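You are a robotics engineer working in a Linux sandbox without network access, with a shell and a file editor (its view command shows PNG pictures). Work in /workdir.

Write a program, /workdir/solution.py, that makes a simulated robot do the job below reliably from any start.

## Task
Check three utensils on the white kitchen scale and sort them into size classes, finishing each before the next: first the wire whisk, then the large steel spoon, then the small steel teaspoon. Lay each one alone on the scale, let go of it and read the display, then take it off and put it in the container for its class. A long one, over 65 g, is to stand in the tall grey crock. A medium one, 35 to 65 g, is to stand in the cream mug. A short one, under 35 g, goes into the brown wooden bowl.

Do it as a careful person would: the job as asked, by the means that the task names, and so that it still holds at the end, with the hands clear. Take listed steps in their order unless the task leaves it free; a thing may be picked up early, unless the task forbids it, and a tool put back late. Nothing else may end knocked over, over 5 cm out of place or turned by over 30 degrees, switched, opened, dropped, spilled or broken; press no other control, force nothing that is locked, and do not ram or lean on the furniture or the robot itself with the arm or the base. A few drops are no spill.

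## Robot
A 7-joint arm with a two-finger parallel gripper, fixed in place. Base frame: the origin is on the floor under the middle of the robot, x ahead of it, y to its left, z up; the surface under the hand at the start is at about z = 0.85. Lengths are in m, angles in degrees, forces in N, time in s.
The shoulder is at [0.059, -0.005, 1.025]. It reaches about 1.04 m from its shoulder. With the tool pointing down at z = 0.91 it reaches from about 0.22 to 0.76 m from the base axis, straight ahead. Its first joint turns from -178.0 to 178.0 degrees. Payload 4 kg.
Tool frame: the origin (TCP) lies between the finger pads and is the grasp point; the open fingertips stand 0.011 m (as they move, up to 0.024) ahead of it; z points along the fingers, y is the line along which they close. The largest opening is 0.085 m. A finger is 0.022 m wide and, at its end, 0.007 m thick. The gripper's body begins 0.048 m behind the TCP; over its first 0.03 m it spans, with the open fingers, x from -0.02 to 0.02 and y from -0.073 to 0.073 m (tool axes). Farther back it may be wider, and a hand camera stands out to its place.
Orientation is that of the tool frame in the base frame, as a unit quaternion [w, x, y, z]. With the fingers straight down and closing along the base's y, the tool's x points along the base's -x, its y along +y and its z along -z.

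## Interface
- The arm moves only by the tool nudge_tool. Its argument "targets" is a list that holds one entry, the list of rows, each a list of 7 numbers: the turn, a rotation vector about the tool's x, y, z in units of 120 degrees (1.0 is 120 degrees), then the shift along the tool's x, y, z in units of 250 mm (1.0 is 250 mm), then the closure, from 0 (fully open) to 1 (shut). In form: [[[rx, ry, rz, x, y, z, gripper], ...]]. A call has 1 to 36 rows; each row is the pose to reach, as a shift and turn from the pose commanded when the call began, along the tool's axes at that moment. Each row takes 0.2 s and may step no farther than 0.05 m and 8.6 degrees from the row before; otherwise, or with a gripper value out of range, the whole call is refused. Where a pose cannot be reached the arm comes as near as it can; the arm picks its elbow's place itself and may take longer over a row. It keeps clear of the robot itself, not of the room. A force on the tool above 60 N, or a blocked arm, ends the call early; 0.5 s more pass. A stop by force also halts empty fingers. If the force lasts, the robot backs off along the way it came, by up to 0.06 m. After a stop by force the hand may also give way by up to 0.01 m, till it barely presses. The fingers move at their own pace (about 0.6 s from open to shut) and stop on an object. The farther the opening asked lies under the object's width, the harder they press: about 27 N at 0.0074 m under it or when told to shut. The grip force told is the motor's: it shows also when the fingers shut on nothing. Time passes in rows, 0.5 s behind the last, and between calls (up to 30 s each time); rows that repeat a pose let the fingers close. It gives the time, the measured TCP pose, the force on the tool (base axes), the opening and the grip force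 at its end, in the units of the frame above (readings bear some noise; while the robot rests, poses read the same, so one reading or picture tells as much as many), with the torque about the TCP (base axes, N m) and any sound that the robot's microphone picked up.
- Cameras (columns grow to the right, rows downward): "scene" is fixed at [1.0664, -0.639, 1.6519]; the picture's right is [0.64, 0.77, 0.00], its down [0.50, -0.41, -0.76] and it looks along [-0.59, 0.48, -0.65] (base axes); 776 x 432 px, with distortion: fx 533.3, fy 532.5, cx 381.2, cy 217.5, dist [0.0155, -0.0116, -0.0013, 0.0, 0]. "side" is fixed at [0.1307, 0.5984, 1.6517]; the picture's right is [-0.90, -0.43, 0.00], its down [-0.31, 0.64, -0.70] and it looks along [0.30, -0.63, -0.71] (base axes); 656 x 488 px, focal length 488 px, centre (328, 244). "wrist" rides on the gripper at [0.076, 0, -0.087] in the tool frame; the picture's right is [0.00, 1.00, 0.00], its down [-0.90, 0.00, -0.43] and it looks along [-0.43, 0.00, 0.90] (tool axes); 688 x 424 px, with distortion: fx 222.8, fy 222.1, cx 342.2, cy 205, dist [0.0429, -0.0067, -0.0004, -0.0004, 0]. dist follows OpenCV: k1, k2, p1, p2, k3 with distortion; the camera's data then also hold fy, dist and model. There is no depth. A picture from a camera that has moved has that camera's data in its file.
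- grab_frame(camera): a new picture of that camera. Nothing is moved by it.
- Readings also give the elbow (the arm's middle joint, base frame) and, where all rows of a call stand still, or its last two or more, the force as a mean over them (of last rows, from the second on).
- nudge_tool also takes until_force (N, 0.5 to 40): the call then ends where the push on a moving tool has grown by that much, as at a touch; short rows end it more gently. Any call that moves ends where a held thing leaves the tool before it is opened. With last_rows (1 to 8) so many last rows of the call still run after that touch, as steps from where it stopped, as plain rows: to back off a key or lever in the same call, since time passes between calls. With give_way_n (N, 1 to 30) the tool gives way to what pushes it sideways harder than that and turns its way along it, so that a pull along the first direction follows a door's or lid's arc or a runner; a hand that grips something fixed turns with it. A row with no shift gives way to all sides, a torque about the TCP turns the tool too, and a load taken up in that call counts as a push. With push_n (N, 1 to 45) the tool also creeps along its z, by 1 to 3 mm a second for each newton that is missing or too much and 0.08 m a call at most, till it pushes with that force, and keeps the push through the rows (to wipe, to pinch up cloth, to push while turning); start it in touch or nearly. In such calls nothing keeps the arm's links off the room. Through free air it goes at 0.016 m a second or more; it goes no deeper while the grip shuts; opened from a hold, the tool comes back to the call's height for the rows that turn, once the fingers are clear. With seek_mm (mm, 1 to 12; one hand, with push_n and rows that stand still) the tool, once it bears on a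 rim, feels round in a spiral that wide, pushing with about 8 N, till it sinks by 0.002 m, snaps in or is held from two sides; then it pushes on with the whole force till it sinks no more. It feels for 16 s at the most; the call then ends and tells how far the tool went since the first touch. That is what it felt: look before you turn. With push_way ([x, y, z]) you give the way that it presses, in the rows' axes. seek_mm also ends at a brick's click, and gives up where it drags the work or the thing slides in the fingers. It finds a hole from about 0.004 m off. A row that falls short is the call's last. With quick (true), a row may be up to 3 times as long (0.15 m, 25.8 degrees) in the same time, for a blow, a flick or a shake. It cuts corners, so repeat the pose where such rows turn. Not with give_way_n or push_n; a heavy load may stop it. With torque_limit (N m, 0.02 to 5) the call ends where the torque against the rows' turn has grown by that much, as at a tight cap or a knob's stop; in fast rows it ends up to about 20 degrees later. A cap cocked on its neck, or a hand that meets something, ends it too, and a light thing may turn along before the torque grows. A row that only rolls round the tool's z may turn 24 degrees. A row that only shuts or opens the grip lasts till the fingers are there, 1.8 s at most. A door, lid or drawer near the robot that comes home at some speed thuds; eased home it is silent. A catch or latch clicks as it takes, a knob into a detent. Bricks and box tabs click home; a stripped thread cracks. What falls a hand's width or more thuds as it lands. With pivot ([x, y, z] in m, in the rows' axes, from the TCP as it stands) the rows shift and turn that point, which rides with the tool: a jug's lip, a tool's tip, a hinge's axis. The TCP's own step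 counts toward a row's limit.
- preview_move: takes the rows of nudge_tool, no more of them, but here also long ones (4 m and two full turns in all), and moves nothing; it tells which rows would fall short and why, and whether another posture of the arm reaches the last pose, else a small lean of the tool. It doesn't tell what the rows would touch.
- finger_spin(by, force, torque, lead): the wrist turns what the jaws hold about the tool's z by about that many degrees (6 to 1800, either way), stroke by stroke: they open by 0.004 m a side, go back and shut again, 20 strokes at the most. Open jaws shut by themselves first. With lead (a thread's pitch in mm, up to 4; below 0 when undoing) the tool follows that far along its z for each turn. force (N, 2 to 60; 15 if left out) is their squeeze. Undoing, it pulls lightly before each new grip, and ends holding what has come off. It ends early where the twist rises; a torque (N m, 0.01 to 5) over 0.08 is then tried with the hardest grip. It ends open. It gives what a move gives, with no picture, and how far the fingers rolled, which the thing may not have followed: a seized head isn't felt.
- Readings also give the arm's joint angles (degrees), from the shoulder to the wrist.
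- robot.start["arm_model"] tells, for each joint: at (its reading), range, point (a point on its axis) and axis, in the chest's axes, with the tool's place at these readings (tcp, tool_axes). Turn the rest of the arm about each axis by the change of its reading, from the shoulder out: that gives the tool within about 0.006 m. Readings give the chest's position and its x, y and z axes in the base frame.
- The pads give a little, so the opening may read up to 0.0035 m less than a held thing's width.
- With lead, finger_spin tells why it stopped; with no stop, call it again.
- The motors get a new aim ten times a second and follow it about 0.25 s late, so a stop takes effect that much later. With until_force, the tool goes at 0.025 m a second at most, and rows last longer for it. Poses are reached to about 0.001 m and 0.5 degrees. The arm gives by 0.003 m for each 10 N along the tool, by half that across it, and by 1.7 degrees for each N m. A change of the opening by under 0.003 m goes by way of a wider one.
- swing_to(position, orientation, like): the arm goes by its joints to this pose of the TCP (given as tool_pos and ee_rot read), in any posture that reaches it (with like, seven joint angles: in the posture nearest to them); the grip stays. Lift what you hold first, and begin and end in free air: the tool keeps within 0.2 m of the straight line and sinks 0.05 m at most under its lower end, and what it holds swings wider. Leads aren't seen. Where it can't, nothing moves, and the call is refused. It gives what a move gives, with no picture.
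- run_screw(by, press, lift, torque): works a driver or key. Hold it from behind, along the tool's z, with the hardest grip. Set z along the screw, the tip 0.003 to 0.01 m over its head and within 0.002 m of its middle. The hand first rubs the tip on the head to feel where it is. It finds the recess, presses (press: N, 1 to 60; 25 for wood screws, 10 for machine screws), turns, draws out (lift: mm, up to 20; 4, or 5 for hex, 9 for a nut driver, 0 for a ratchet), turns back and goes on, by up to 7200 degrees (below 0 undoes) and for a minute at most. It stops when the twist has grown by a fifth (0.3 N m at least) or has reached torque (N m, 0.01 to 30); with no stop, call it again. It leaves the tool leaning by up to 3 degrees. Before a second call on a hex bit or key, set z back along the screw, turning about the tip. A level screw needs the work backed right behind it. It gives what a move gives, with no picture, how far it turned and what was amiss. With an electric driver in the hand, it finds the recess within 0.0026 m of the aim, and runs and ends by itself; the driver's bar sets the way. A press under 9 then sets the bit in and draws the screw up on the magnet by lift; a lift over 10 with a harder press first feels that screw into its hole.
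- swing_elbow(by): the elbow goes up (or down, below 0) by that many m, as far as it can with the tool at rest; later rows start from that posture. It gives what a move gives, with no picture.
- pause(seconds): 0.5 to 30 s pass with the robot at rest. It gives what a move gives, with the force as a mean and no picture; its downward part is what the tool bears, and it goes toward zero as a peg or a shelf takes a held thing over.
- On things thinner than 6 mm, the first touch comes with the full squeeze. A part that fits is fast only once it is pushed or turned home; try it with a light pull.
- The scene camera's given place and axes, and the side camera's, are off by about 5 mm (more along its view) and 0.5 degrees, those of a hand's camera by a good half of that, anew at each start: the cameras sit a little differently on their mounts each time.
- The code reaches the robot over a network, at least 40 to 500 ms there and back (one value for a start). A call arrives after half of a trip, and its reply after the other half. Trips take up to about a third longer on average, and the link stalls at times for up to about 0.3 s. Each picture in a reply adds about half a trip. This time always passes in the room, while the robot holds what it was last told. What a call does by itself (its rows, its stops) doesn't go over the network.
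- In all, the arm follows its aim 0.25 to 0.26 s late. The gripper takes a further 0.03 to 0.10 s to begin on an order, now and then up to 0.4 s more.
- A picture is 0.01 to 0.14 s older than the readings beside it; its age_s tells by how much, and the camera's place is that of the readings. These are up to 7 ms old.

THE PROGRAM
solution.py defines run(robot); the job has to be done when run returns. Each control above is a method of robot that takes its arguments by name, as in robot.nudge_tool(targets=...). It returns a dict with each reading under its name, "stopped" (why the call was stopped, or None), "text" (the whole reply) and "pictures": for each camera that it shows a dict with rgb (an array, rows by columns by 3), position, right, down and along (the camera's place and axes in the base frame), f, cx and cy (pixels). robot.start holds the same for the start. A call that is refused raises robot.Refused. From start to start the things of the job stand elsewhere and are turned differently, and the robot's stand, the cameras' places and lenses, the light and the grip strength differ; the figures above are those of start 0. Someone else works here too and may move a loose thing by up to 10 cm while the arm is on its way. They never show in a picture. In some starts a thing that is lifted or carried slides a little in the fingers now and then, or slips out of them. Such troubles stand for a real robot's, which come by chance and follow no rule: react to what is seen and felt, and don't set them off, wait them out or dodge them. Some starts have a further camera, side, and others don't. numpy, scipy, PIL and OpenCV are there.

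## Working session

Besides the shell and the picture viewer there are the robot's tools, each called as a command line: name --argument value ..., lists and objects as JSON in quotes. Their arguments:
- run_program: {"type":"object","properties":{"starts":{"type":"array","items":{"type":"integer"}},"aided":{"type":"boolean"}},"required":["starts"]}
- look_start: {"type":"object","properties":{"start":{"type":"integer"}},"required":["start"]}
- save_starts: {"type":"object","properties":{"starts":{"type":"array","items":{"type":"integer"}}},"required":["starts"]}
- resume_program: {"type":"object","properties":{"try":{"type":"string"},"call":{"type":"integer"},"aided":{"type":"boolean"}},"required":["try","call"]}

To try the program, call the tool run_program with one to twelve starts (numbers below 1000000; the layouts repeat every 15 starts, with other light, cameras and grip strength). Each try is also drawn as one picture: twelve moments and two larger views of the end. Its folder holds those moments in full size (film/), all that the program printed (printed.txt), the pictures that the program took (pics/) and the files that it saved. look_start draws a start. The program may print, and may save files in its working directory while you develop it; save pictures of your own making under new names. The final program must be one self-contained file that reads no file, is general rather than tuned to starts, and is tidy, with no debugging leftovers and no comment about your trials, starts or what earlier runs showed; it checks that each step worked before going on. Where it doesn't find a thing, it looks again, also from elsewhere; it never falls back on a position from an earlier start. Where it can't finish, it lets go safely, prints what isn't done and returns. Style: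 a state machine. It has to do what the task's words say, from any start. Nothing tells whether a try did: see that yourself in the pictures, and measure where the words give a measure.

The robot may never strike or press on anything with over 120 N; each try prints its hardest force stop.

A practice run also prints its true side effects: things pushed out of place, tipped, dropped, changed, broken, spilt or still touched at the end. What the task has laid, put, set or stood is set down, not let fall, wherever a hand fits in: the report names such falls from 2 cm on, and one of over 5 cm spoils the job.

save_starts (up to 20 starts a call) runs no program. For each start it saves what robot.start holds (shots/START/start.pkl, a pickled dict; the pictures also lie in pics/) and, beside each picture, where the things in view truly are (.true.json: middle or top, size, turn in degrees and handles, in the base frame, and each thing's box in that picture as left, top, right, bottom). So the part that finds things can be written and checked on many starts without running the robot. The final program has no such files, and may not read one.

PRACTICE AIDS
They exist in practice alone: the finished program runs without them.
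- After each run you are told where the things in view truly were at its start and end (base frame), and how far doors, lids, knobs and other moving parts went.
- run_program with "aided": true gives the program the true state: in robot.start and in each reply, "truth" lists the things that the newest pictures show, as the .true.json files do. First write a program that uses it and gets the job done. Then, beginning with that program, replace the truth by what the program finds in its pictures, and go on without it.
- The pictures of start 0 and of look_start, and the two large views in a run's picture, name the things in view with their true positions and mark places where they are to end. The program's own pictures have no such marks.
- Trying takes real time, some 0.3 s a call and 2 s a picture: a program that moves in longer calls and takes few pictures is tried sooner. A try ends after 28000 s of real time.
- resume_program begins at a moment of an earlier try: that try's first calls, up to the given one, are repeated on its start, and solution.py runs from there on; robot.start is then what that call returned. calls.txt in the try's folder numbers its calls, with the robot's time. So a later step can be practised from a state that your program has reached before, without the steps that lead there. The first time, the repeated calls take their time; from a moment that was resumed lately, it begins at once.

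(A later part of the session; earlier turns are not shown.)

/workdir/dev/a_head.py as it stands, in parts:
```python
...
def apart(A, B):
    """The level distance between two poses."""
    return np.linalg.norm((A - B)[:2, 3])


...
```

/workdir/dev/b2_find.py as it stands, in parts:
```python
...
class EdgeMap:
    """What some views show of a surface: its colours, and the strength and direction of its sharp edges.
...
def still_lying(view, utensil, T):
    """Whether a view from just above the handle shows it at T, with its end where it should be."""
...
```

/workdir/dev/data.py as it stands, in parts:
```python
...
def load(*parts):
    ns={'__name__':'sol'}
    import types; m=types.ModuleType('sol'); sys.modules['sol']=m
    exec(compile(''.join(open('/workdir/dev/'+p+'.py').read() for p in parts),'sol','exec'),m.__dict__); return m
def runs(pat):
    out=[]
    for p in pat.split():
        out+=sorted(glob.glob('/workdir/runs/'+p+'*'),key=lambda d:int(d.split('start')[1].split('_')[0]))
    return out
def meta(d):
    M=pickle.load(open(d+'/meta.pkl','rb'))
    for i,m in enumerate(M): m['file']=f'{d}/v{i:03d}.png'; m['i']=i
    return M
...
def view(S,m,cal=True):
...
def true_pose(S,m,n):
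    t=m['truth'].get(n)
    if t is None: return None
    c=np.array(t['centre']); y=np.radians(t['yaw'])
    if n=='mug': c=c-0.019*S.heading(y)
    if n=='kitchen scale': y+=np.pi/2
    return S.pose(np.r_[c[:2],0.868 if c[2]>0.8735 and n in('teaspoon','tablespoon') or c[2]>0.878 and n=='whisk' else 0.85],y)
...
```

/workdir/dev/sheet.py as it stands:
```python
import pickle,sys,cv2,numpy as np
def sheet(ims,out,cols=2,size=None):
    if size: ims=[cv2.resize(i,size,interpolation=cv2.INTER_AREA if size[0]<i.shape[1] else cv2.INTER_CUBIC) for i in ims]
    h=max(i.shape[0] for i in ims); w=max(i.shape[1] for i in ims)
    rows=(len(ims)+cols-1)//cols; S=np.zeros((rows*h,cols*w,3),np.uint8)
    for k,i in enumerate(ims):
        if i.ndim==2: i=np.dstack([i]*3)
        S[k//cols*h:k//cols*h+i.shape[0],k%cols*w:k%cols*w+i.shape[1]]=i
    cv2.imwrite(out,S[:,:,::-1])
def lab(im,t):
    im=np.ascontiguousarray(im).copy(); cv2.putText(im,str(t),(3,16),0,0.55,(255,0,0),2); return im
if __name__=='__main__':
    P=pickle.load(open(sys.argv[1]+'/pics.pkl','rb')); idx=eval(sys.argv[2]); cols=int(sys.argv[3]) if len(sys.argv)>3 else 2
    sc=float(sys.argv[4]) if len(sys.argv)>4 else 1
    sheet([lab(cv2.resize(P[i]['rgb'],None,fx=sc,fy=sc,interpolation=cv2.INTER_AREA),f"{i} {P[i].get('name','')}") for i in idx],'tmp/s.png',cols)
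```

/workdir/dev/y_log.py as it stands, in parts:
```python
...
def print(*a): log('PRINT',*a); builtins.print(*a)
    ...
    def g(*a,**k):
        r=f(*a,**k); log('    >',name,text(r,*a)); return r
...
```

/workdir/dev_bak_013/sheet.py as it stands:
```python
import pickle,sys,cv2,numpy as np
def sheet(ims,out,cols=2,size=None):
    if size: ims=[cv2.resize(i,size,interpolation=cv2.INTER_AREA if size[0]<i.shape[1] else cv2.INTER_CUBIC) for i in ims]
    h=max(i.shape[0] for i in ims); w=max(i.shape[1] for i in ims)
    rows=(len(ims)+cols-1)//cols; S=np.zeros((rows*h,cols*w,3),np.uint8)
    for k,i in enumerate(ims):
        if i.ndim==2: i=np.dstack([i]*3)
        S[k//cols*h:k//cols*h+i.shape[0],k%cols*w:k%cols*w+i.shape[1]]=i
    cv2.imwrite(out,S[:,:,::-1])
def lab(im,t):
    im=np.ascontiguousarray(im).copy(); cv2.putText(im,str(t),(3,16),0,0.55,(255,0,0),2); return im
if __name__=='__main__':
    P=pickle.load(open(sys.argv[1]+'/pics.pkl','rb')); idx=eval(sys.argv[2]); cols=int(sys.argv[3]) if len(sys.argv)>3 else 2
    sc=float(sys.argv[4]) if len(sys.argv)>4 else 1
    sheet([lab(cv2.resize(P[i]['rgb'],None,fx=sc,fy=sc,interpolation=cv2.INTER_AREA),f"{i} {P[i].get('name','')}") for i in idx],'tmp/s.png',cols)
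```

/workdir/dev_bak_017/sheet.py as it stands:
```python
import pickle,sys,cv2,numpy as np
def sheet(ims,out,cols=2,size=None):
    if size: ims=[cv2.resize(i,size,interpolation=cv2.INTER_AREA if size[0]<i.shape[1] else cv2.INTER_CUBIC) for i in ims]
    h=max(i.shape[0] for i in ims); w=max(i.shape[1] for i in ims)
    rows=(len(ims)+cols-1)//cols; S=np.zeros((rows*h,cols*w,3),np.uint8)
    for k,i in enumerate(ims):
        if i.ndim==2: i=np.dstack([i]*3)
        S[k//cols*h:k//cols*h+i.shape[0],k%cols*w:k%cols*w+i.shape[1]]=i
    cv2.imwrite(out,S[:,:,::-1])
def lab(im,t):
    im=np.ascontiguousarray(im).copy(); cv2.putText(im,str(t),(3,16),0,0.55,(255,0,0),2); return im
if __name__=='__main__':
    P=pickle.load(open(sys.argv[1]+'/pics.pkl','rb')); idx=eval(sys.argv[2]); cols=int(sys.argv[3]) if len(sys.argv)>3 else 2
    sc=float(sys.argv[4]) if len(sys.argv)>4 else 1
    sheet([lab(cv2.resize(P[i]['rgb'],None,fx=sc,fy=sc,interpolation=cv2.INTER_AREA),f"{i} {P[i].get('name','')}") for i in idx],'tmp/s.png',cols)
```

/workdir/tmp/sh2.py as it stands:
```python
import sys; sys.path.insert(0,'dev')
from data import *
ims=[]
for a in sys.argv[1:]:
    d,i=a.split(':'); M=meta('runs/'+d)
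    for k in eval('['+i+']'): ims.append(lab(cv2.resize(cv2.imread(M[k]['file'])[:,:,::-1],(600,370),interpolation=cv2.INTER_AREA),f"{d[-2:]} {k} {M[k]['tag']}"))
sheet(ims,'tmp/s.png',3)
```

```bash
cd /workdir && export OMP_NUM_THREADS=1 OPENBLAS_NUM_THREADS=1 && cat > tmp/sl.py <<'E'
import sys,time,pickle; sys.path.insert(0,'dev')
from data import *
from multiprocessing import Pool
S=load('a_head','b1_view','b2_find'); U={u.name:u for u in S.UTENSILS}; PG=S.EdgeMap.plain_ground
def one(d):
    out=[]
    for m in meta(d):
        if m['tag']!='pick' or m['lying'] is None: continue
        v=view(S,m); u=U[m['utensil']]; T=true_pose(S,m,u.name); g=[]
        def pg(s,e,p): g.append(PG(s,e,p)); return g[-1]
        S.EdgeMap.plain_ground=pg; a=S.still_lying(v,u,m['lying'])
        S.EdgeMap.plain_ground=lambda *a:1; b=S.still_lying(v,u,m['lying'])
        out.append((d[-11:],m['i'],u.name,T is not None and S.apart(T,m['lying'])<.02,bool(a),bool(b),round(float(g[0]),2)))
    return out
with Pool(2) as p: R=sum(p.map(one,runs(sys.argv[1])),[])
T=[r for r in R if r[3]]; F=[r for r in R if not r[3]]
print(len(T),'pass',sum(r[4] for r in T),'before',sum(r[5] for r in T),np.percentile([r[6] for r in T],[0,1,5,50])); print([r for r in T if not r[4]])
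print(len(F),'pass',[r for r in F if r[4] or r[5]])
E
python3 tmp/sl.py "020 018 017 013"
```

```text
262 pass 257 before 257 [0.43   0.6105 0.79   0.98  ]
[('018_start60', 21, 'whisk', np.True_, False, False, 0.87), ('018_start61', 24, 'whisk', np.True_, False, False, 0.97), ('018_start67', 17, 'whisk', np.True_, False, False, 0.66), ('018_start67', 19, 'whisk', np.True_, False, False, 0.69), ('017_start46', 15, 'whisk', np.True_, False, False, 0.96)]
12 pass []
```

run_program --starts '[404,2005,3011,4022,5033,6044,7055,8066,9077,10088,11099,12110]' --aided true

```text
start 404: the program ran to its end; ended at 1199 s after 521 calls; force stops 0; side effects: none; picture: runs/021_start404/film.png
truly, at the start (base frame, m): whisk middle [0.567, -0.096, 0.873], turned -5.0 degrees; kitchen scale pan top [0.484, 0.178, 0.868], turned -45.0 degrees; utensil crock middle [0.644, 0.461, 0.93], turned 36.0 degrees; tablespoon middle [0.306, 0.107, 0.859], turned 129.0 degrees; mug middle [0.703, 0.287, 0.897], turned -45.0 degrees; teaspoon middle [0.356, 0.339, 0.857], turned 28.0 degrees; wooden bowl middle [0.417, 0.525, 0.882], turned -131.0 degrees; kitchen scale tare button middle [0.45, 0.065, 0.869], slid to -0.0 (shut 0.0, open 0.002); kitchen scale middle [0.472, 0.165, 0.859], turned -45.0 degrees
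truly, at the end (base frame, m): whisk middle [0.665, 0.479, 0.975], turned -134.0 degrees; kitchen scale pan top [0.484, 0.178, 0.868], turned -45.0 degrees; utensil crock middle [0.644, 0.461, 0.93], turned 36.0 degrees; tablespoon middle [0.764, 0.294, 0.908], turned 46.0 degrees; mug middle [0.703, 0.287, 0.897], turned -45.0 degrees; teaspoon middle [0.356, 0.339, 0.857], turned 28.0 degrees; wooden bowl middle [0.417, 0.525, 0.882], turned -131.0 degrees; kitchen scale middle [0.472, 0.165, 0.859], turned -45.0 degrees; kitchen scale tare button middle [0.45, 0.065, 0.869], slid to -0.0 (shut 0.0, open 0.002); trivet middle [0.811, 0.116, 0.859], turned -41.0 degrees
truly, parts that move: kitchen scale tare button slides from 0 (shut) to 2 (open) mm: -0 at the start, -0 to -0 on the way, -0 at the end; dial turns from 0 (shut) to 355 (open) degrees: 0 at the start, 0 to 0 on the way, 0 at the end; left hot plate heat dial turns from 210 (shut) to 0 (open) degrees: 210 at the start, 210 to 210 on the way, 210 at the end
whisk: it is not seen between the fingers
whisk: it was not found
whisk: 75 g, for the crock
whisk: in the crock
tablespoon: 46 g, for the mug
tablespoon: the handle is not in the fingers
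tablespoon: it is not seen in the mug
tablespoon: it is not seen in the mug
tablespoon: it is not seen in the mug
tablespoon: it is not seen in the mug
tablespoon: it is not seen in the mug
tablespoon: the handle is not in the fingers
tablespoon: it is not seen between the fingers
tablespoon: the handle is not in the fingers
tablespoon: it is not seen between the fingers
tablespoon: the handle is not in the fingers
tablespoon: it is not seen between the fingers
tablespoon: the handle is not in the fingers
tablespoon: it is not seen between the fingers
tablespoon: the handle is not in the fingers
tablespoon: the handle is not in the fingers
tablespoon: it is not seen between the fingers
Not done: tablespoon, teaspoon

start 2005: the program ran to its end; ended at 421 s after 193 calls; force stops 0; side effects: none; picture: runs/021_start2005/film.png
truly, at the start (base frame, m): whisk middle [0.27, -0.032, 0.872], turned 15.0 degrees; kitchen scale pan top [0.418, 0.143, 0.868], turned -90.0 degrees; utensil crock middle [0.688, 0.317, 0.93], turned -154.0 degrees; tablespoon middle [0.246, 0.537, 0.859], turned -147.0 degrees; mug middle [0.763, 0.138, 0.897], turned -8.0 degrees; teaspoon middle [0.373, 0.347, 0.857], turned 63.0 degrees; wooden bowl middle [0.483, 0.549, 0.882], turned 56.0 degrees; kitchen scale tare button middle [0.314, 0.088, 0.869], slid to -0.0 (shut 0.0, open 0.002)
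truly, at the end (base frame, m): whisk middle [0.701, 0.323, 0.97], turned -152.0 degrees; kitchen scale pan top [0.418, 0.143, 0.868], turned -90.0 degrees; utensil crock middle [0.688, 0.317, 0.93], turned -154.0 degrees; tablespoon middle [0.775, 0.146, 0.934], turned -169.0 degrees; mug middle [0.763, 0.138, 0.897], turned -8.0 degrees; teaspoon middle [0.503, 0.573, 0.895], turned -128.0 degrees; wooden bowl middle [0.483, 0.549, 0.882], turned 56.0 degrees; kitchen scale middle [0.4, 0.143, 0.859], turned -90.0 degrees; kitchen scale tare button middle [0.314, 0.088, 0.869], slid to -0.0 (shut 0.0, open 0.002)
truly, parts that move: kitchen scale tare button slides from 0 (shut) to 2 (open) mm: -0 at the start, -0 to -0 on the way, -0 at the end; left hot plate heat dial turns from 210 (shut) to 0 (open) degrees: 210 at the start, 210 to 210 on the way, 210 at the end; dial turns from 0 (shut) to 355 (open) degrees: 0 at the start, 0 to 0 on the way, 0 at the end; right hot plate heat dial turns from 210 (shut) to 0 (open) degrees: 210 at the start, 210 to 210 on the way, 210 at the end
whisk: 75 g, for the crock
whisk: in the crock
tablespoon: 46 g, for the mug
tablespoon: in the mug
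teaspoon: 24 g, for the bowl
teaspoon: in the bowl

start 3011: the program ran to its end; ended at 477 s after 196 calls; force stops 0; side effects: none; picture: runs/021_start3011/film.png
truly, at the start (base frame, m): whisk middle [0.321, -0.397, 0.873], turned -130.0 degrees; kitchen scale pan top [0.468, -0.104, 0.868], turned -90.0 degrees; utensil crock middle [0.803, 0.19, 0.93], turned 150.0 degrees; tablespoon middle [0.384, 0.294, 0.859], turned 166.0 degrees; mug middle [0.7, -0.182, 0.897], turned -90.0 degrees; teaspoon middle [0.295, 0.061, 0.857], turned -123.0 degrees; wooden bowl middle [0.552, 0.118, 0.882], turned 4.0 degrees; kitchen scale tare button middle [0.364, -0.159, 0.869], slid to -0.0 (shut 0.0, open 0.002); kitchen scale middle [0.45, -0.104, 0.859], turned -90.0 degrees
truly, at the end (base frame, m): whisk middle [0.816, 0.193, 0.97], turned -163.0 degrees; kitchen scale pan top [0.468, -0.104, 0.868], turned -90.0 degrees; utensil crock middle [0.803, 0.19, 0.93], turned 150.0 degrees; tablespoon middle [0.73, -0.169, 0.934], turned 164.0 degrees; mug middle [0.7, -0.182, 0.897], turned -90.0 degrees; teaspoon middle [0.586, 0.124, 0.895], turned -169.0 degrees; wooden bowl middle [0.553, 0.118, 0.882], turned 2.0 degrees; kitchen scale middle [0.45, -0.104, 0.859], turned -90.0 degrees; kitchen scale tare button middle [0.364, -0.159, 0.869], slid to -0.0 (shut 0.0, open 0.002)
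truly, parts that move: kitchen scale tare button slides from 0 (shut) to 2 (open) mm: -0 at the start, -0 to -0 on the way, -0 at the end; left hot plate heat dial turns from 210 (shut) to 0 (open) degrees: 210 at the start, 210 to 210 on the way, 210 at the end; dial turns from 0 (shut) to 355 (open) degrees: 0 at the start, 0 to 0 on the way, 0 at the end
whisk: 75 g, for the crock
whisk: in the crock
tablespoon: 46 g, for the mug
tablespoon: in the mug
teaspoon: 24 g, for the bowl
teaspoon: in the bowl

start 4022: the program ran to its end; ended at 488 s after 194 calls; force stops 0; side effects: none; picture: runs/021_start4022/film.png
truly, at the start (base frame, m): whisk middle [0.706, 0.013, 0.873], turned 131.0 degrees; kitchen scale pan top [0.482, 0.18, 0.868], turned -45.0 degrees; utensil crock middle [0.478, 0.639, 0.93], turned 179.0 degrees; tablespoon middle [0.248, 0.119, 0.859], turned 140.0 degrees; mug middle [0.701, 0.289, 0.897], turned -45.0 degrees; teaspoon middle [0.305, 0.251, 0.857], turned -37.0 degrees; wooden bowl middle [0.229, 0.513, 0.882], turned -94.0 degrees; kitchen scale tare button middle [0.447, 0.068, 0.869], slid to -0.0 (shut 0.0, open 0.002); kitchen scale middle [0.469, 0.168, 0.859], turned -45.0 degrees
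truly, at the end (base frame, m): whisk middle [0.491, 0.648, 0.97], turned -129.0 degrees; kitchen scale pan top [0.482, 0.18, 0.868], turned -45.0 degrees; utensil crock middle [0.478, 0.639, 0.93], turned 179.0 degrees; tablespoon middle [0.716, 0.315, 0.934], turned -156.0 degrees; mug middle [0.701, 0.289, 0.897], turned -45.0 degrees; teaspoon middle [0.241, 0.544, 0.895], turned -109.0 degrees; wooden bowl middle [0.229, 0.514, 0.881], turned -95.0 degrees; kitchen scale middle [0.469, 0.168, 0.859], turned -45.0 degrees
truly, parts that move: kitchen scale tare button slides from 0 (shut) to 2 (open) mm: -0 at the start, -0 to -0 on the way, -0 at the end; left hot plate heat dial turns from 210 (shut) to 0 (open) degrees: 210 at the start, 210 to 210 on the way, 210 at the end; right hot plate heat dial turns from 210 (shut) to 0 (open) degrees: 210 at the start, 210 to 210 on the way, 210 at the end; dial turns from 0 (shut) to 355 (open) degrees: 0 at the start, 0 to 0 on the way, 0 at the end
whisk: 75 g, for the crock
whisk: in the crock
tablespoon: 46 g, for the mug
tablespoon: in the mug
teaspoon: 24 g, for the bowl
teaspoon: in the bowl

start 5033: the program ran to its end; ended at 432 s after 201 calls; force stops 0; side effects: none; picture: runs/021_start5033/film.png
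truly, at the start (base frame, m): whisk middle [0.302, -0.562, 0.873], turned 89.0 degrees; kitchen scale pan top [0.427, -0.2, 0.868], turned -90.0 degrees; utensil crock middle [0.597, -0.017, 0.93], turned -115.0 degrees; tablespoon middle [0.294, -0.003, 0.859], turned 95.0 degrees; mug middle [0.752, -0.267, 0.897], turned 150.0 degrees; teaspoon middle [0.426, 0.062, 0.857], turned -161.0 degrees; wooden bowl middle [0.735, 0.235, 0.882], turned 160.0 degrees; kitchen scale middle [0.409, -0.2, 0.859], turned -90.0 degrees
truly, at the end (base frame, m): whisk middle [0.611, -0.02, 0.97], turned 176.0 degrees; kitchen scale pan top [0.427, -0.2, 0.868], turned -90.0 degrees; utensil crock middle [0.597, -0.017, 0.93], turned -115.0 degrees; tablespoon middle [0.797, -0.285, 0.934], turned 159.0 degrees; mug middle [0.752, -0.267, 0.897], turned 150.0 degrees; teaspoon middle [0.766, 0.247, 0.895], turned -161.0 degrees; wooden bowl middle [0.736, 0.235, 0.882], turned 161.0 degrees; cereal tin lid middle [0.995, 0.2, 0.989], turned -84.0 degrees; cereal tin middle [0.995, 0.2, 0.92], turned -84.0 degrees; strawberry middle [0.704, 0.599, 0.912], turned 106.0 degrees; strawberry middle [0.69, 0.596, 0.891], turned 153.0 degrees; enamel milk pot middle [0.946, -0.078, 0.9], turned -115.0 degrees
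truly, parts that move: kitchen scale tare button slides from 0 (shut) to 2 (open) mm: -0 at the start, -0 to -0 on the way, -0 at the end; left hot plate heat dial turns from 210 (shut) to 0 (open) degrees: 210 at the start, 210 to 210 on the way, 210 at the end; dial turns from 0 (shut) to 355 (open) degrees: 0 at the start, 0 to 0 on the way, 0 at the end; right hot plate heat dial turns from 210 (shut) to 0 (open) degrees: 210 at the start, 210 to 210 on the way, 210 at the end
whisk: 75 g, for the crock
whisk: in the crock
tablespoon: 46 g, for the mug
tablespoon: in the mug
teaspoon: 24 g, for the bowl
teaspoon: in the bowl

start 6044: the program ran to its end; ended at 423 s after 190 calls; force stops 0; side effects: none; picture: runs/021_start6044/film.png
truly, at the start (base frame, m): whisk middle [0.567, -0.096, 0.873], turned -5.0 degrees; kitchen scale pan top [0.484, 0.178, 0.868], turned -45.0 degrees; utensil crock middle [0.644, 0.461, 0.93], turned 36.0 degrees; tablespoon middle [0.306, 0.107, 0.859], turned 129.0 degrees; mug middle [0.703, 0.287, 0.897], turned -45.0 degrees; teaspoon middle [0.356, 0.339, 0.857], turned 28.0 degrees; wooden bowl middle [0.417, 0.525, 0.882], turned -131.0 degrees; kitchen scale tare button middle [0.45, 0.065, 0.869], slid to -0.0 (shut 0.0, open 0.002); kitchen scale middle [0.472, 0.165, 0.859], turned -45.0 degrees
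truly, at the end (base frame, m): whisk middle [0.657, 0.467, 0.97], turned -146.0 degrees; kitchen scale pan top [0.484, 0.178, 0.868], turned -45.0 degrees; utensil crock middle [0.644, 0.461, 0.93], turned 36.0 degrees; tablespoon middle [0.718, 0.312, 0.934], turned -153.0 degrees; mug middle [0.703, 0.287, 0.897], turned -45.0 degrees; teaspoon middle [0.439, 0.553, 0.895], turned -128.0 degrees; wooden bowl middle [0.418, 0.527, 0.882], turned -134.0 degrees; kitchen scale middle [0.472, 0.165, 0.859], turned -45.0 degrees; kitchen scale tare button middle [0.45, 0.065, 0.869], slid to -0.0 (shut 0.0, open 0.002); cereal tin lid middle [0.633, 0.775, 0.989], turned -39.0 degrees
truly, parts that move: kitchen scale tare button slides from 0 (shut) to 2 (open) mm: -0 at the start, -0 to -0 on the way, -0 at the end; dial turns from 0 (shut) to 355 (open) degrees: 0 at the start, 0 to 0 on the way, 0 at the end; left hot plate heat dial turns from 210 (shut) to 0 (open) degrees: 210 at the start, 210 to 210 on the way, 210 at the end
whisk: 75 g, for the crock
whisk: in the crock
tablespoon: 46 g, for the mug
tablespoon: in the mug
teaspoon: 24 g, for the bowl
teaspoon: in the bowl

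start 7055: the program ran to its end; ended at 430 s after 212 calls; force stops 0; side effects: none; picture: runs/021_start7055/film.png
truly, at the start (base frame, m): whisk middle [0.298, -0.446, 0.873], turned -116.0 degrees; kitchen scale pan top [0.468, -0.193, 0.868], turned -90.0 degrees; utensil crock middle [0.695, 0.052, 0.93], turned -160.0 degrees; tablespoon middle [0.442, -0.03, 0.859], turned 7.0 degrees; mug middle [0.7, -0.271, 0.897], turned -90.0 degrees; teaspoon middle [0.354, 0.163, 0.857], turned -49.0 degrees; wooden bowl middle [0.528, 0.233, 0.882], turned -180.0 degrees
truly, at the end (base frame, m): whisk middle [0.72, 0.051, 0.977], turned -176.0 degrees; kitchen scale pan top [0.468, -0.193, 0.868], turned -90.0 degrees; utensil crock middle [0.695, 0.052, 0.93], turned -160.0 degrees; tablespoon middle [0.728, -0.265, 0.934], turned 160.0 degrees; mug middle [0.7, -0.271, 0.897], turned -90.0 degrees; teaspoon middle [0.561, 0.238, 0.895], turned -142.0 degrees; wooden bowl middle [0.528, 0.233, 0.882], turned -180.0 degrees; kitchen scale middle [0.45, -0.193, 0.859], turned -90.0 degrees; strawberry middle [0.663, 0.522, 0.889], turned -154.0 degrees; strawberry middle [0.704, 0.499, 0.912], turned 106.0 degrees
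truly, parts that move: kitchen scale tare button slides from 0 (shut) to 2 (open) mm: -0 at the start, -0 to -0 on the way, -0 at the end; left hot plate heat dial turns from 210 (shut) to 0 (open) degrees: 210 at the start, 210 to 210 on the way, 210 at the end
whisk: 75 g, for the crock
whisk: in the crock
tablespoon: 46 g, for the mug
tablespoon: in the mug
teaspoon: the handle is not in the fingers
teaspoon: 24 g, for the bowl
teaspoon: in the bowl

start 8066: the program ran to its end; ended at 424 s after 197 calls; force stops 0; side effects: none; picture: runs/021_start8066/film.png
truly, at the start (base frame, m): whisk middle [0.321, -0.397, 0.873], turned -130.0 degrees; kitchen scale pan top [0.468, -0.104, 0.868], turned -90.0 degrees; utensil crock middle [0.803, 0.19, 0.93], turned 150.0 degrees; tablespoon middle [0.384, 0.294, 0.859], turned 166.0 degrees; mug middle [0.7, -0.182, 0.897], turned -90.0 degrees; teaspoon middle [0.295, 0.061, 0.857], turned -123.0 degrees; wooden bowl middle [0.552, 0.118, 0.882], turned 4.0 degrees; kitchen scale middle [0.45, -0.104, 0.859], turned -90.0 degrees; kitchen scale tare button middle [0.364, -0.159, 0.869], slid to -0.0 (shut 0.0, open 0.002)
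truly, at the end (base frame, m): whisk middle [0.816, 0.193, 0.97], turned -164.0 degrees; kitchen scale pan top [0.468, -0.104, 0.868], turned -90.0 degrees; utensil crock middle [0.803, 0.19, 0.93], turned 150.0 degrees; tablespoon middle [0.729, -0.172, 0.934], turned 165.0 degrees; mug middle [0.7, -0.182, 0.897], turned -90.0 degrees; teaspoon middle [0.587, 0.122, 0.895], turned -171.0 degrees; wooden bowl middle [0.554, 0.119, 0.882], turned 0.0 degrees; kitchen scale middle [0.45, -0.104, 0.859], turned -90.0 degrees; kitchen scale tare button middle [0.364, -0.159, 0.869], slid to -0.0 (shut 0.0, open 0.002)
truly, parts that move: kitchen scale tare button slides from 0 (shut) to 2 (open) mm: -0 at the start, -0 to -0 on the way, -0 at the end; left hot plate heat dial turns from 210 (shut) to 0 (open) degrees: 210 at the start, 210 to 210 on the way, 210 at the end; dial turns from 0 (shut) to 355 (open) degrees: 0 at the start, 0 to 0 on the way, 0 at the end
whisk: 75 g, for the crock
whisk: in the crock
tablespoon: 46 g, for the mug
tablespoon: in the mug
teaspoon: 24 g, for the bowl
teaspoon: in the bowl

start 9077: the program ran to its end; ended at 432 s after 215 calls; force stops 0; side effects: none; picture: runs/021_start9077/film.png
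truly, at the start (base frame, m): whisk middle [0.706, 0.014, 0.873], turned 131.0 degrees; kitchen scale pan top [0.481, 0.181, 0.868], turned -45.0 degrees; utensil crock middle [0.478, 0.639, 0.93], turned 179.0 degrees; tablespoon middle [0.247, 0.119, 0.859], turned 140.0 degrees; mug middle [0.701, 0.29, 0.897], turned -45.0 degrees; teaspoon middle [0.305, 0.251, 0.857], turned -37.0 degrees; wooden bowl middle [0.229, 0.513, 0.882], turned -94.0 degrees; kitchen scale tare button middle [0.447, 0.068, 0.869], slid to -0.0 (shut 0.0, open 0.002); kitchen scale middle [0.469, 0.168, 0.859], turned -45.0 degrees
truly, at the end (base frame, m): whisk middle [0.489, 0.649, 0.97], turned -127.0 degrees; kitchen scale pan top [0.481, 0.181, 0.868], turned -45.0 degrees; utensil crock middle [0.478, 0.639, 0.93], turned 179.0 degrees; tablespoon middle [0.716, 0.315, 0.934], turned -157.0 degrees; mug middle [0.701, 0.29, 0.897], turned -45.0 degrees; teaspoon middle [0.242, 0.548, 0.896], turned -109.0 degrees; wooden bowl middle [0.229, 0.513, 0.882], turned -94.0 degrees; kitchen scale middle [0.469, 0.168, 0.859], turned -45.0 degrees
truly, parts that move: kitchen scale tare button slides from 0 (shut) to 2 (open) mm: -0 at the start, -0 to -0 on the way, -0 at the end; left hot plate heat dial turns from 210 (shut) to 0 (open) degrees: 210 at the start, 210 to 210 on the way, 210 at the end; right hot plate heat dial turns from 210 (shut) to 0 (open) degrees: 210 at the start, 210 to 210 on the way, 210 at the end; dial turns from 0 (shut) to 355 (open) degrees: 0 at the start, 0 to 0 on the way, 0 at the end
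whisk: 75 g, for the crock
whisk: in the crock
tablespoon: 46 g, for the mug
tablespoon: the handle is not in the fingers
tablespoon: in the mug
teaspoon: 24 g, for the bowl
teaspoon: in the bowl

start 10088: the program ran to its end; ended at 1602 s after 609 calls; force stops 0; side effects: teaspoon is still touched; picture: runs/021_start10088/film.png
truly, at the start (base frame, m): whisk middle [0.302, -0.562, 0.873], turned 89.0 degrees; kitchen scale pan top [0.427, -0.2, 0.868], turned -90.0 degrees; utensil crock middle [0.597, -0.017, 0.93], turned -115.0 degrees; tablespoon middle [0.294, -0.003, 0.859], turned 95.0 degrees; mug middle [0.752, -0.267, 0.897], turned 150.0 degrees; teaspoon middle [0.426, 0.062, 0.857], turned -161.0 degrees; wooden bowl middle [0.735, 0.235, 0.882], turned 160.0 degrees; kitchen scale tare button middle [0.323, -0.255, 0.869], slid to -0.0 (shut 0.0, open 0.002); kitchen scale middle [0.409, -0.2, 0.859], turned -90.0 degrees
truly, at the end (base frame, m): whisk middle [0.623, -0.019, 0.978], turned 178.0 degrees; kitchen scale pan top [0.427, -0.2, 0.868], turned -90.0 degrees; utensil crock middle [0.597, -0.017, 0.93], turned -114.0 degrees; tablespoon middle [0.798, -0.283, 0.934], turned 159.0 degrees; mug middle [0.752, -0.267, 0.897], turned 150.0 degrees; teaspoon middle [0.483, -0.339, 1.084], turned -116.0 degrees; wooden bowl middle [0.735, 0.235, 0.882], turned 160.0 degrees; kitchen scale middle [0.409, -0.2, 0.859], turned -90.0 degrees; kitchen scale tare button middle [0.323, -0.255, 0.869], slid to -0.0 (shut 0.0, open 0.002); trivet middle [0.614, -0.475, 0.859], turned -86.0 degrees
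truly, parts that move: kitchen scale tare button slides from 0 (shut) to 2 (open) mm: -0 at the start, -0 to -0 on the way, -0 at the end; left hot plate heat dial turns from 210 (shut) to 0 (open) degrees: 210 at the start, 210 to 210 on the way, 210 at the end; dial turns from 0 (shut) to 355 (open) degrees: 0 at the start, 0 to 0 on the way, 0 at the end; right hot plate heat dial turns from 210 (shut) to 0 (open) degrees: 210 at the start, 210 to 210 on the way, 210 at the end
whisk: 75 g, for the crock
whisk: in the crock
tablespoon: 46 g, for the mug
tablespoon: in the mug
teaspoon: 24 g, for the bowl
teaspoon: it is not seen between the fingers
teaspoon: it is not seen in the bowl
teaspoon: the handle is not in the fingers
teaspoon: it is not seen in the bowl
teaspoon: it is not seen in the bowl
teaspoon: it is not seen in the bowl
teaspoon: it is not seen in the bowl
teaspoon: it is not seen in the bowl
teaspoon: it is not seen in the bowl
teaspoon: a place to look from is out of reach
teaspoon: a place to look from is out of reach
teaspoon: a place to look from is out of reach
teaspoon: a place to look from is out of reach
teaspoon: a place to look from is out of reach
teaspoon: a place to look from is out of reach
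teaspoon: a place to look from is out of reach
teaspoon: a place to look from is out of reach
Not done: teaspoon

start 11099: the program ran to its end; ended at 394 s after 196 calls; force stops 0; side effects: none; picture: runs/021_start11099/film.png
truly, at the start (base frame, m): whisk middle [0.567, -0.096, 0.873], turned -5.0 degrees; kitchen scale pan top [0.484, 0.177, 0.868], turned -45.0 degrees; utensil crock middle [0.644, 0.46, 0.93], turned 36.0 degrees; tablespoon middle [0.306, 0.107, 0.859], turned 129.0 degrees; mug middle [0.704, 0.286, 0.897], turned -45.0 degrees; teaspoon middle [0.356, 0.339, 0.857], turned 28.0 degrees; wooden bowl middle [0.417, 0.525, 0.882], turned -131.0 degrees; kitchen scale tare button middle [0.45, 0.065, 0.869], slid to -0.0 (shut 0.0, open 0.002); kitchen scale middle [0.472, 0.165, 0.859], turned -45.0 degrees
truly, at the end (base frame, m): whisk middle [0.657, 0.467, 0.97], turned -145.0 degrees; kitchen scale pan top [0.484, 0.177, 0.868], turned -45.0 degrees; utensil crock middle [0.644, 0.46, 0.93], turned 36.0 degrees; tablespoon middle [0.719, 0.312, 0.934], turned -155.0 degrees; mug middle [0.703, 0.286, 0.897], turned -45.0 degrees; teaspoon middle [0.435, 0.551, 0.895], turned -123.0 degrees; wooden bowl middle [0.418, 0.525, 0.882], turned -130.0 degrees; kitchen scale middle [0.472, 0.165, 0.859], turned -45.0 degrees; kitchen scale tare button middle [0.45, 0.065, 0.869], slid to -0.0 (shut 0.0, open 0.002); cereal tin lid middle [0.633, 0.774, 0.989], turned -39.0 degrees
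truly, parts that move: kitchen scale tare button slides from 0 (shut) to 2 (open) mm: -0 at the start, -0 to -0 on the way, -0 at the end; dial turns from 0 (shut) to 355 (open) degrees: 0 at the start, 0 to 0 on the way, 0 at the end; left hot plate heat dial turns from 210 (shut) to 0 (open) degrees: 210 at the start, 210 to 210 on the way, 210 at the end
whisk: 75 g, for the crock
whisk: in the crock
tablespoon: 46 g, for the mug
tablespoon: in the mug
teaspoon: 24 g, for the bowl
teaspoon: in the bowl

start 12110: the program ran to its end; ended at 565 s after 276 calls; force stops 0; side effects: none; picture: runs/021_start12110/film.png
truly, at the start (base frame, m): whisk middle [0.298, -0.446, 0.873], turned -116.0 degrees; kitchen scale pan top [0.468, -0.193, 0.868], turned -90.0 degrees; utensil crock middle [0.695, 0.052, 0.93], turned -160.0 degrees; tablespoon middle [0.442, -0.03, 0.859], turned 7.0 degrees; mug middle [0.7, -0.271, 0.897], turned -90.0 degrees; teaspoon middle [0.354, 0.163, 0.857], turned -50.0 degrees; wooden bowl middle [0.528, 0.233, 0.882], turned -180.0 degrees
truly, at the end (base frame, m): whisk middle [0.709, 0.05, 0.97], turned -179.0 degrees; kitchen scale pan top [0.468, -0.193, 0.868], turned -90.0 degrees; utensil crock middle [0.695, 0.052, 0.93], turned -160.0 degrees; tablespoon middle [0.728, -0.265, 0.934], turned 161.0 degrees; mug middle [0.7, -0.271, 0.897], turned -90.0 degrees; teaspoon middle [0.557, 0.245, 0.895], turned -151.0 degrees; wooden bowl middle [0.528, 0.236, 0.882], turned -179.0 degrees; kitchen scale middle [0.45, -0.193, 0.859], turned -90.0 degrees; strawberry middle [0.663, 0.522, 0.889], turned -154.0 degrees; strawberry middle [0.704, 0.499, 0.912], turned 106.0 degrees
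truly, parts that move: kitchen scale tare button slides from 0 (shut) to 2 (open) mm: -0 at the start, -0 to -0 on the way, -0 at the end; dial turns from 0 (shut) to 355 (open) degrees: 0 at the start, 0 to 0 on the way, 0 at the end; left hot plate heat dial turns from 210 (shut) to 0 (open) degrees: 210 at the start, 210 to 210 on the way, 210 at the end
whisk: 75 g, for the crock
whisk: in the crock
tablespoon: 46 g, for the mug
tablespoon: the handle is not in the fingers
tablespoon: in the mug
teaspoon: 24 g, for the bowl
teaspoon: the handle is not in the fingers
teaspoon: it is not seen in the bowl
teaspoon: it is not seen in the bowl
teaspoon: the handle is not in the fingers
teaspoon: it is not seen in the bowl
teaspoon: in the bowl
```

```bash
cd /workdir && export OMP_NUM_THREADS=1; grep -n "PRINT\|MOVED t" runs/021_start10088/log.txt | cut -c1-120 | sed -n 6,24p; n=$(grep -n "== stow teaspoon" runs/021_start10088/log.txt | head -1 | cut -d: -f1); sed -n "$((n-14)),$((n+22))p" runs/021_start10088/log.txt | cut -c1-200
```

```text
206:   MOVED tablespoon [ 0.809 -0.29   1.084] [ 0.798 -0.283  0.934] 159.0 53
209:PRINT tablespoon: in the mug
247:   MOVED teaspoon [0.426 0.062 0.857] [ 0.432 -0.204  0.875] 135.0 3
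257:PRINT teaspoon: 24 g, for the bowl
274:   MOVED teaspoon [ 0.432 -0.204  0.875] [ 0.374 -0.208  0.875] 148.0 18
276:PRINT teaspoon: it is not seen between the fingers
294:PRINT teaspoon: it is not seen in the bowl
336:PRINT teaspoon: the handle is not in the fingers
344:   MOVED teaspoon [ 0.374 -0.208  0.875] [ 0.251 -0.189  0.996] 156.0 95
349:   MOVED teaspoon [ 0.251 -0.189  0.996] [ 0.236 -0.176  1.106] 156.0 95
355:   MOVED teaspoon [ 0.236 -0.176  1.106] [0.628 0.144 1.048] -151.0 96
358:PRINT teaspoon: it is not seen in the bowl
366:   MOVED teaspoon [0.628 0.144 1.048] [ 0.358 -0.434  1.174] 140.0 93
369:   MOVED teaspoon [ 0.358 -0.434  1.174] [ 0.539 -0.279  1.152] 165.0 95
372:   MOVED teaspoon [ 0.539 -0.279  1.152] [ 0.584 -0.05   1.174] -171.0 93
375:   MOVED teaspoon [ 0.584 -0.05   1.174] [0.582 0.188 1.153] -145.0 95
378:   MOVED teaspoon [0.582 0.188 1.153] [0.435 0.369 1.174] -121.0 92
382:   MOVED teaspoon [0.435 0.369 1.174] [0.295 0.501 1.153] -100.0 95
395:   MOVED teaspoon [0.295 0.501 1.153] [ 0.537 -0.199  0.997] -59.0 95sed: invalid option -- '1'
Usage: sed [OPTION]... {script-only-if-no-other-script} [input-file]...

  -n, --quiet, --silent
                 suppress automatic printing of pattern space
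      --debug
                 annotate program execution
  -e script, --expression=script
                 add the script to the commands to be executed
  -f script-file, --file=script-file
                 add the contents of script-file to the commands to be executed
  --follow-symlinks
                 follow symlinks when processing in place
  -i[SUFFIX], --in-place[=SUFFIX]
                 edit files in place (makes backup if SUFFIX supplied)
  -l N, --line-length=N
                 specify the desired line-wrap length for the 'l' command
  --posix
                 disable all GNU extensions.
  -E, -r, --regexp-extended
                 use extended regular expressions in the script
                 (for portability use POSIX -E).
  -s, --separate
                 consider files as separate rather than as a single,
                 continuous long stream.
      --sandbox
                 operate in sandbox mode (disable e/r/w commands).
  -u, --unbuffered
                 load minimal amounts of data from the input files and flush
                 the output buffers more often
  -z, --null-data
                 separate lines by NUL characters
      --help     display this help and exit
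      --version  output version information and exit

If no -e, --expression, -f, or --file option is given, then the first
non-option argument is taken as the sed script to interpret.  All
remaining arguments are names of input files; if no input files are
specified, then the standard input is read.

GNU sed home page: <https://www.gnu.org/software/sed/>.
General help using GNU software: <https://www.gnu.org/gethelp/>.
```

```bash
cd /workdir && n=$(grep -n "== stow tablespoon" runs/021_start404/log.txt | head -1 | cut -d: -f1); sed -n "$((n)),$((n+22))p" runs/021_start404/log.txt | cut -c1-220;  grep -n "MOVED tab" runs/021_start404/log.txt | cut -c1-120
```

```text
== stow tablespoon cpu 68.5
  mv stow 385.2 [0.5433 0.1733 1.0738] [-0.5, 0.2, -1.1] 0.0199 20.4 [ 20  28   0  64   0  88 -21] 
  mv SW stow 3.3s 48 deg [0.548 0.207 1.106] 0.0199 [ 19   7  -4  98   2  40 -12] off 4 0.3 
  mv SW stow 3.4s 49 deg [0.734 0.32  1.137] 0.0199 [26 26  1 94  4 -9 -5] off 5 0.8 
  pic 56 stow/vessel_from_afar scene
   MOVED tablespoon [0.485 0.175 0.877] [0.768 0.337 1.072] 26.0 106
    > find_vessel mug [0.704 0.298 0.85 ] 112 ERR 12.2 8.5 157.0 tilt 0
  mv stow/feel 403.1 [0.7218 0.3152 1.0117] [-0.3, -0.5, 0.9] 0.0199 19.9 [ 26  36   1 105   0 -30   0] dz 0.0243 stopped in row 9: the force on the tool 
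  mv stow 405.8 [0.6708 0.2922 1.0335] [1.1, -0.3, 1.2] 0.0386 0.1 [ 26  28   1 115   0 -33   0] 
  mv stow/rise 407.7 [0.6707 0.2927 1.1111] [0.3, -0.4, 0.0] 0.0386 0.1 [ 26  20   1 109   0 -18   0] 
== confirm tablespoon cpu 69.0
  mv SW confirm/look_at_vessel/look_for_vessel 4.7s 74 deg [0.597 0.255 1.094] 0.0386 [26 21  1 78 -1 55  1] off 1 0.8 
  pic 57 confirm/look_at_vessel/look_for_vessel wrist
   MOVED tablespoon [0.768 0.337 1.072] [0.764 0.294 0.908] 46.0 38
    > find_vessel mug [0.692 0.3   0.85 ] -60 ERR 1.9 1.0 -15.0 tilt 0
    > has_gained False 0
PRINT tablespoon: it is not seen in the mug
== recover tablespoon cpu 69.4
  mv recover/withdraw 415.4 [0.5971 0.2553 1.0934] [1.1, 0.3, -0.3] 0.0853 0.1 [26 21  1 78 -1 55  1] 
== choose tablespoon cpu 69.4
== locate tablespoon cpu 69.4
  mv SW locate/look_for_utensil 1.7s 10 deg [0.618 0.258 0.988] 0.0853 [23 31 -1 80 -2 50  7] off 1 0.3 
  pic 58 locate/look_for_utensil wrist
223:   MOVED tablespoon [0.306 0.107 0.859] [0.485 0.176 0.877] 179.0 0
277:   MOVED tablespoon [0.485 0.175 0.877] [0.768 0.337 1.072] 26.0 106
285:   MOVED tablespoon [0.768 0.337 1.072] [0.764 0.294 0.908] 46.0 38
```

```bash
cd /workdir && export OMP_NUM_THREADS=1; sed -n 225,276p runs/021_start404/log.txt | grep -v "^==" | cut -c1-190; echo; sed -n '277,347p' runs/021_start10088/log.txt | grep -v "^==\|mv SW\|survey\|recover/withdraw" | cut -c1-200
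```

```text
    > read_display 46 1 1
  mv SW weigh/look_at_scale 2.0s 4 deg [0.404 0.096 0.957] 0.0851 [ -1   4  -6 125 -21  38  56] off 4 0.6 
  pic 48 weigh/look_at_scale wrist
    > find_scale [0.473 0.164 0.85 ] 45 ERR 0.2 -1.6 -0.1 tilt 0
    > read_display 46 1 1
  mv SW weigh/look_for_utensil 2.6s 15 deg [0.422 0.113 1.036] 0.0851 [  1   0  -6 112 -15  53  46] off 5 0.5 
  pic 49 weigh/look_for_utensil wrist
    > find_utensil [0.486 0.174 0.868] 179 ERR -1.1 1.5 0.2 tilt 0 {'whi': [0.37, 0.35], 'tab': [0.74, 0.41], 'tea': [0.47, 0.46]}
PRINT tablespoon: 46 g, for the mug
  mv SW inspect/look_at_vessel/look_for_vessel 5.1s 45 deg [0.598 0.255 1.093] 0.0851 [25 21  0 78  0 56  0] off 0 0.3 
  pic 50 inspect/look_at_vessel/look_for_vessel wrist
    > find_vessel mug [0.692 0.3   0.85 ] -48 ERR 2.0 1.4 -3.0 tilt 0
  pic 51 inspect/vessel_from_afar scene
    > find_vessel mug [0.703 0.3   0.85 ] 112 ERR 9.3 9.2 157.0 tilt 0
  mv SW locate/look_for_utensil 4.6s 47 deg [0.4   0.178 1.007] 0.0851 [ 39   2   3 116  16  47 -46] off 1 0.7 
  pic 52 locate/look_for_utensil wrist
    > find_utensil [0.485 0.174 0.868] 179 ERR -0.1 1.9 0.5 tilt 0 {'whi': [0.36, 0.32], 'tab': [0.69, 0.42], 'tea': [0.5, 0.46]}
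    > grasp x -0.040 dir [ 0. -0. -1.] cost 0.01 stands True
  mv SW pick 2.2s 29 deg [0.525 0.174 0.927] 0.0323 [ 20  32  -1  86   0  62 -21] off 1 0.4 
  pic 53 pick wrist
    > still_lying True [0.485 0.174 0.868] 179 ERR -0.1 1.9 0.5 tilt 0
  mv pick 353.1 [0.5243 0.1733 0.9136] [0.3, 0.7, 0.0] 0.0323 0.1 [ 20  32  -1  88   0  60 -21] 
  mv pick/feel 356.1 [0.5249 0.1747 0.8912] [0.0, -0.5, 0.6] 0.0323 0.2 [ 20  34  -1  90   0  56 -21] dz 0.0212 stopped in row 11: the force on the tool
  mv pick/rise 357.0 [0.5255 0.174  0.8913] [-0.8, 0.7, -0.1] 0.0323 0.0 [ 20  34  -1  90   0  56 -21] 
  mv pick/rise 359.3 [0.525  0.1742 0.902 ] [0.5, 0.2, -0.5] 0.0147 0.1 [ 20  33  -1  89   0  58 -21] 
PRINT tablespoon: the handle is not in the fingers
  mv recover/put_down 362.5 [0.5256 0.1737 0.8944] [-0.3, 0.1, -0.6] 0.0147 19.7 [ 20  33  -1  90   0  56 -21] dz 0.0444 stopped in row 4: the force on the tool 
  mv recover/withdraw 365.0 [0.5263 0.1742 0.9336] [0.1, -1.0, -0.6] 0.0327 0.0 [ 20  31  -1  86   0  62 -21] 
  mv SW locate/look_for_utensil 2.3s 30 deg [0.4   0.175 1.007] 0.0327 [ 36   2  -1 116  16  47 -46] off 2 0.6 
  pic 54 locate/look_for_utensil wrist
    > find_utensil [0.485 0.174 0.868] 179 ERR -0.1 1.4 -0.2 tilt 0 {'whi': [0.35, 0.32], 'tab': [0.71, 0.4], 'tea': [0.53, 0.48]}
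    > grasp x -0.060 dir [ 0. -0. -1.] cost 0.41 stands True
  mv SW pick 2.4s 33 deg [0.545 0.172 0.927] 0.0366 [ 19  34   0  83   0  64 -21] off 0 0.4 
  pic 55 pick wrist
    > still_lying True [0.485 0.174 0.868] 179 ERR -0.1 1.4 -0.2 tilt 0
  mv pick 375.9 [0.545  0.1713 0.9141] [0.1, -0.2, 1.2] 0.0366 0.1 [ 19  34   0  84   0  62 -20] 
  mv pick/feel 378.7 [0.5437 0.1734 0.8908] [-1.4, 0.4, 0.7] 0.0366 0.1 [ 19  36   0  86   0  58 -21] dz 0.0208 stopped in row 11: the force on the tool
  mv pick/rise 379.7 [0.5439 0.1734 0.8917] [0.5, -0.3, 0.4] 0.0366 0.1 [ 19  36   0  86   0  58 -21] 
  mv pick/rise 381.9 [0.5457 0.1743 0.9022] [-0.7, -0.7, 0.2] 0.0199 20.3 [ 20  35   0  85   0  60 -21] 
  mv pick/rise 383.5 [0.5449 0.1724 0.9535] [-1.0, -0.4, 0.3] 0.0199 19.9 [ 19  32   0  80   0  68 -21] 
  mv stow 385.2 [0.5433 0.1733 1.0738] [-0.5, 0.2, -1.1] 0.0199 20.4 [ 20  28   0  64   0  88 -21] 
  mv SW stow 3.3s 48 deg [0.548 0.207 1.106] 0.0199 [ 19   7  -4  98   2  40 -12] off 4 0.3 
  mv SW stow 3.4s 49 deg [0.734 0.32  1.137] 0.0199 [26 26  1 94  4 -9 -5] off 5 0.8 
  pic 56 stow/vessel_from_afar scene

  pic 51 locate/look_for_utensil wrist
    > find_utensil [ 0.374 -0.207  0.868] 148 ERR 0.8 -1.0 -0.2 tilt 18 {'whi': [0.2, 0.19], 'tab': [0.36, 0.34], 'tea': [0.7, 0.43]}
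  mv locate/look_for_utensil/_s/swing 365.8 [ 0.2853 -0.15    1.1143] [0.9, 1.1, -0.1] 0.0852 0.1 [-14 -22  12 114   7  68  -8] 
  pic 52 locate/look_for_utensil wrist
    > find_utensil None (in view) {'whi': [0.22, 0.2], 'tab': [0.38, 0.37], 'tea': [0.56, 0.42]}
  pic 53 confirm/look_at_vessel/look_for_vessel wrist
    > find_vessel bowl [0.734 0.234 0.85 ] 0 ERR -1.0 -0.6 0.0 tilt 0
    > has_gained False 0
PRINT teaspoon: it is not seen in the bowl
    > find_scale [ 0.409 -0.198  0.85 ] -0 ERR -0.1 2.3 -0.0 tilt 0
    > likely_vessels crock [ 0.598 -0.016  0.85 ] 0 ERR 1.2 0.9 0.0 tilt 0 | [ 0.592 -0.347  0.85 ] 0 ERR -4.8 -330.4 0.0 tilt 0 | [ 0.362 -0.279  0.85 ] 0 ERR -234.6 -261.8 0.0 tilt 0 | [ 0.513 -0.45
    > likely_vessels mug [ 0.768 -0.274  0.85 ] 0 ERR 2.0 -2.2 -150.0 tilt 0
    > likely_vessels bowl [0.733 0.235 0.85 ] 0 ERR -2.3 -0.3 0.0 tilt 0
    > likely_utensils [ 0.373 -0.206  0.868] 148 ERR 1.8 -0.8 0.1 tilt 18 | [0.295 0.867 0.85 ] -169 ERR 636.7 -869.7 43.1 tilt 18 | [ 0.451 -0.116  0.868] -11 ERR -16.8 -119.1 -159.4 tilt 18 | [ 0.44
  mv locate/look_for_utensil/_s/swing 419.9 [ 0.3015 -0.1613  1.0065] [-0.2, 0.3, -0.6] 0.0852 0.0 [-30 -14   4 129   0  44   2] 
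  pic 62 locate/look_for_utensil wrist
    > find_utensil [ 0.374 -0.206  0.868] 146 ERR 1.0 -1.2 -1.6 tilt 18 {'whi': [0.0, 0.0], 'tab': [0.39, 0.34], 'tea': [0.61, 0.45]}
    > grasp x -0.030 dir [ 0. -0. -1.] cost 0.00 stands True
  pic 63 pick wrist
    > still_lying True [ 0.374 -0.206  0.868] 146 ERR 1.0 -1.2 -1.6 tilt 18
  mv pick 426.5 [ 0.3993 -0.2212  0.9133] [-0.8, 0.2, 0.3] 0.0257 0.1 [-33  22   0 106   0  52   0] 
  mv pick/feel 429.1 [ 0.3985 -0.2242  0.8917] [-0.7, 0.1, 0.0] 0.0257 0.1 [-33  24   1 108  -1  49   1] dz 0.0217 stopped in row 10: the force on the tool
  mv pick/rise 429.9 [ 0.3982 -0.2243  0.8928] [0.5, -1.2, 0.0] 0.0257 0.1 [-34  24   1 108  -1  49   1] 
PRINT teaspoon: the handle is not in the fingers
  mv locate/look_for_utensil/_s/swing 438.3 [ 0.3009 -0.1613  1.0058] [-0.1, 0.1, 0.2] 0.018 0.1 [-27 -14   6 130   2  44  -2] 
  pic 64 locate/look_for_utensil wrist
   MOVED teaspoon [ 0.374 -0.208  0.875] [ 0.251 -0.189  0.996] 156.0 95
    > find_utensil None (in view) {'whi': [0.12, 0.0], 'tab': [0.39, 0.36], 'tea': [0.43, 0.32]}
  mv locate/look_for_utensil/_s/swing 444.0 [ 0.2862 -0.1488  1.1155] [-0.7, 0.0, 0.6] 0.0852 0.0 [-27 -21   4 113   2  68  -4] 
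```

```bash
cd /workdir && export OMP_NUM_THREADS=1; sed -n '330,343p' runs/021_start10088/log.txt | cut -c1-200; python3 tmp/sh2.py 021_start10088:52,63,64,65 021_start404:56,57
```

```text
  mv SW pick 2.3s 34 deg [ 0.399 -0.224  0.927] 0.0257 [-33  21   1 104   0  55   0] off 1 0.8 
  pic 63 pick wrist
    > still_lying True [ 0.374 -0.206  0.868] 146 ERR 1.0 -1.2 -1.6 tilt 18
  mv pick 426.5 [ 0.3993 -0.2212  0.9133] [-0.8, 0.2, 0.3] 0.0257 0.1 [-33  22   0 106   0  52   0] 
  mv pick/feel 429.1 [ 0.3985 -0.2242  0.8917] [-0.7, 0.1, 0.0] 0.0257 0.1 [-33  24   1 108  -1  49   1] dz 0.0217 stopped in row 10: the force on the tool
  mv pick/rise 429.9 [ 0.3982 -0.2243  0.8928] [0.5, -1.2, 0.0] 0.0257 0.1 [-34  24   1 108  -1  49   1] 
PRINT teaspoon: the handle is not in the fingers
== recover teaspoon cpu 74.5
  mv recover/withdraw 434.8 [ 0.399  -0.2234  0.9335] [-1.2, -0.2, -0.3] 0.018 0.0 [-33  20   1 104  -1  56   1] 
== choose teaspoon cpu 74.5
== locate teaspoon cpu 74.5
  mv locate/look_for_utensil/_s/swing 438.3 [ 0.3009 -0.1613  1.0058] [-0.1, 0.1, 0.2] 0.018 0.1 [-27 -14   6 130   2  44  -2] 
  mv SW locate/look_for_utensil 3.5s 34 deg [ 0.301 -0.161  1.006] 0.018 [-27 -14   6 130   2  44  -2] off 7 1.8 
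  pic 64 locate/look_for_utensil wrist
```

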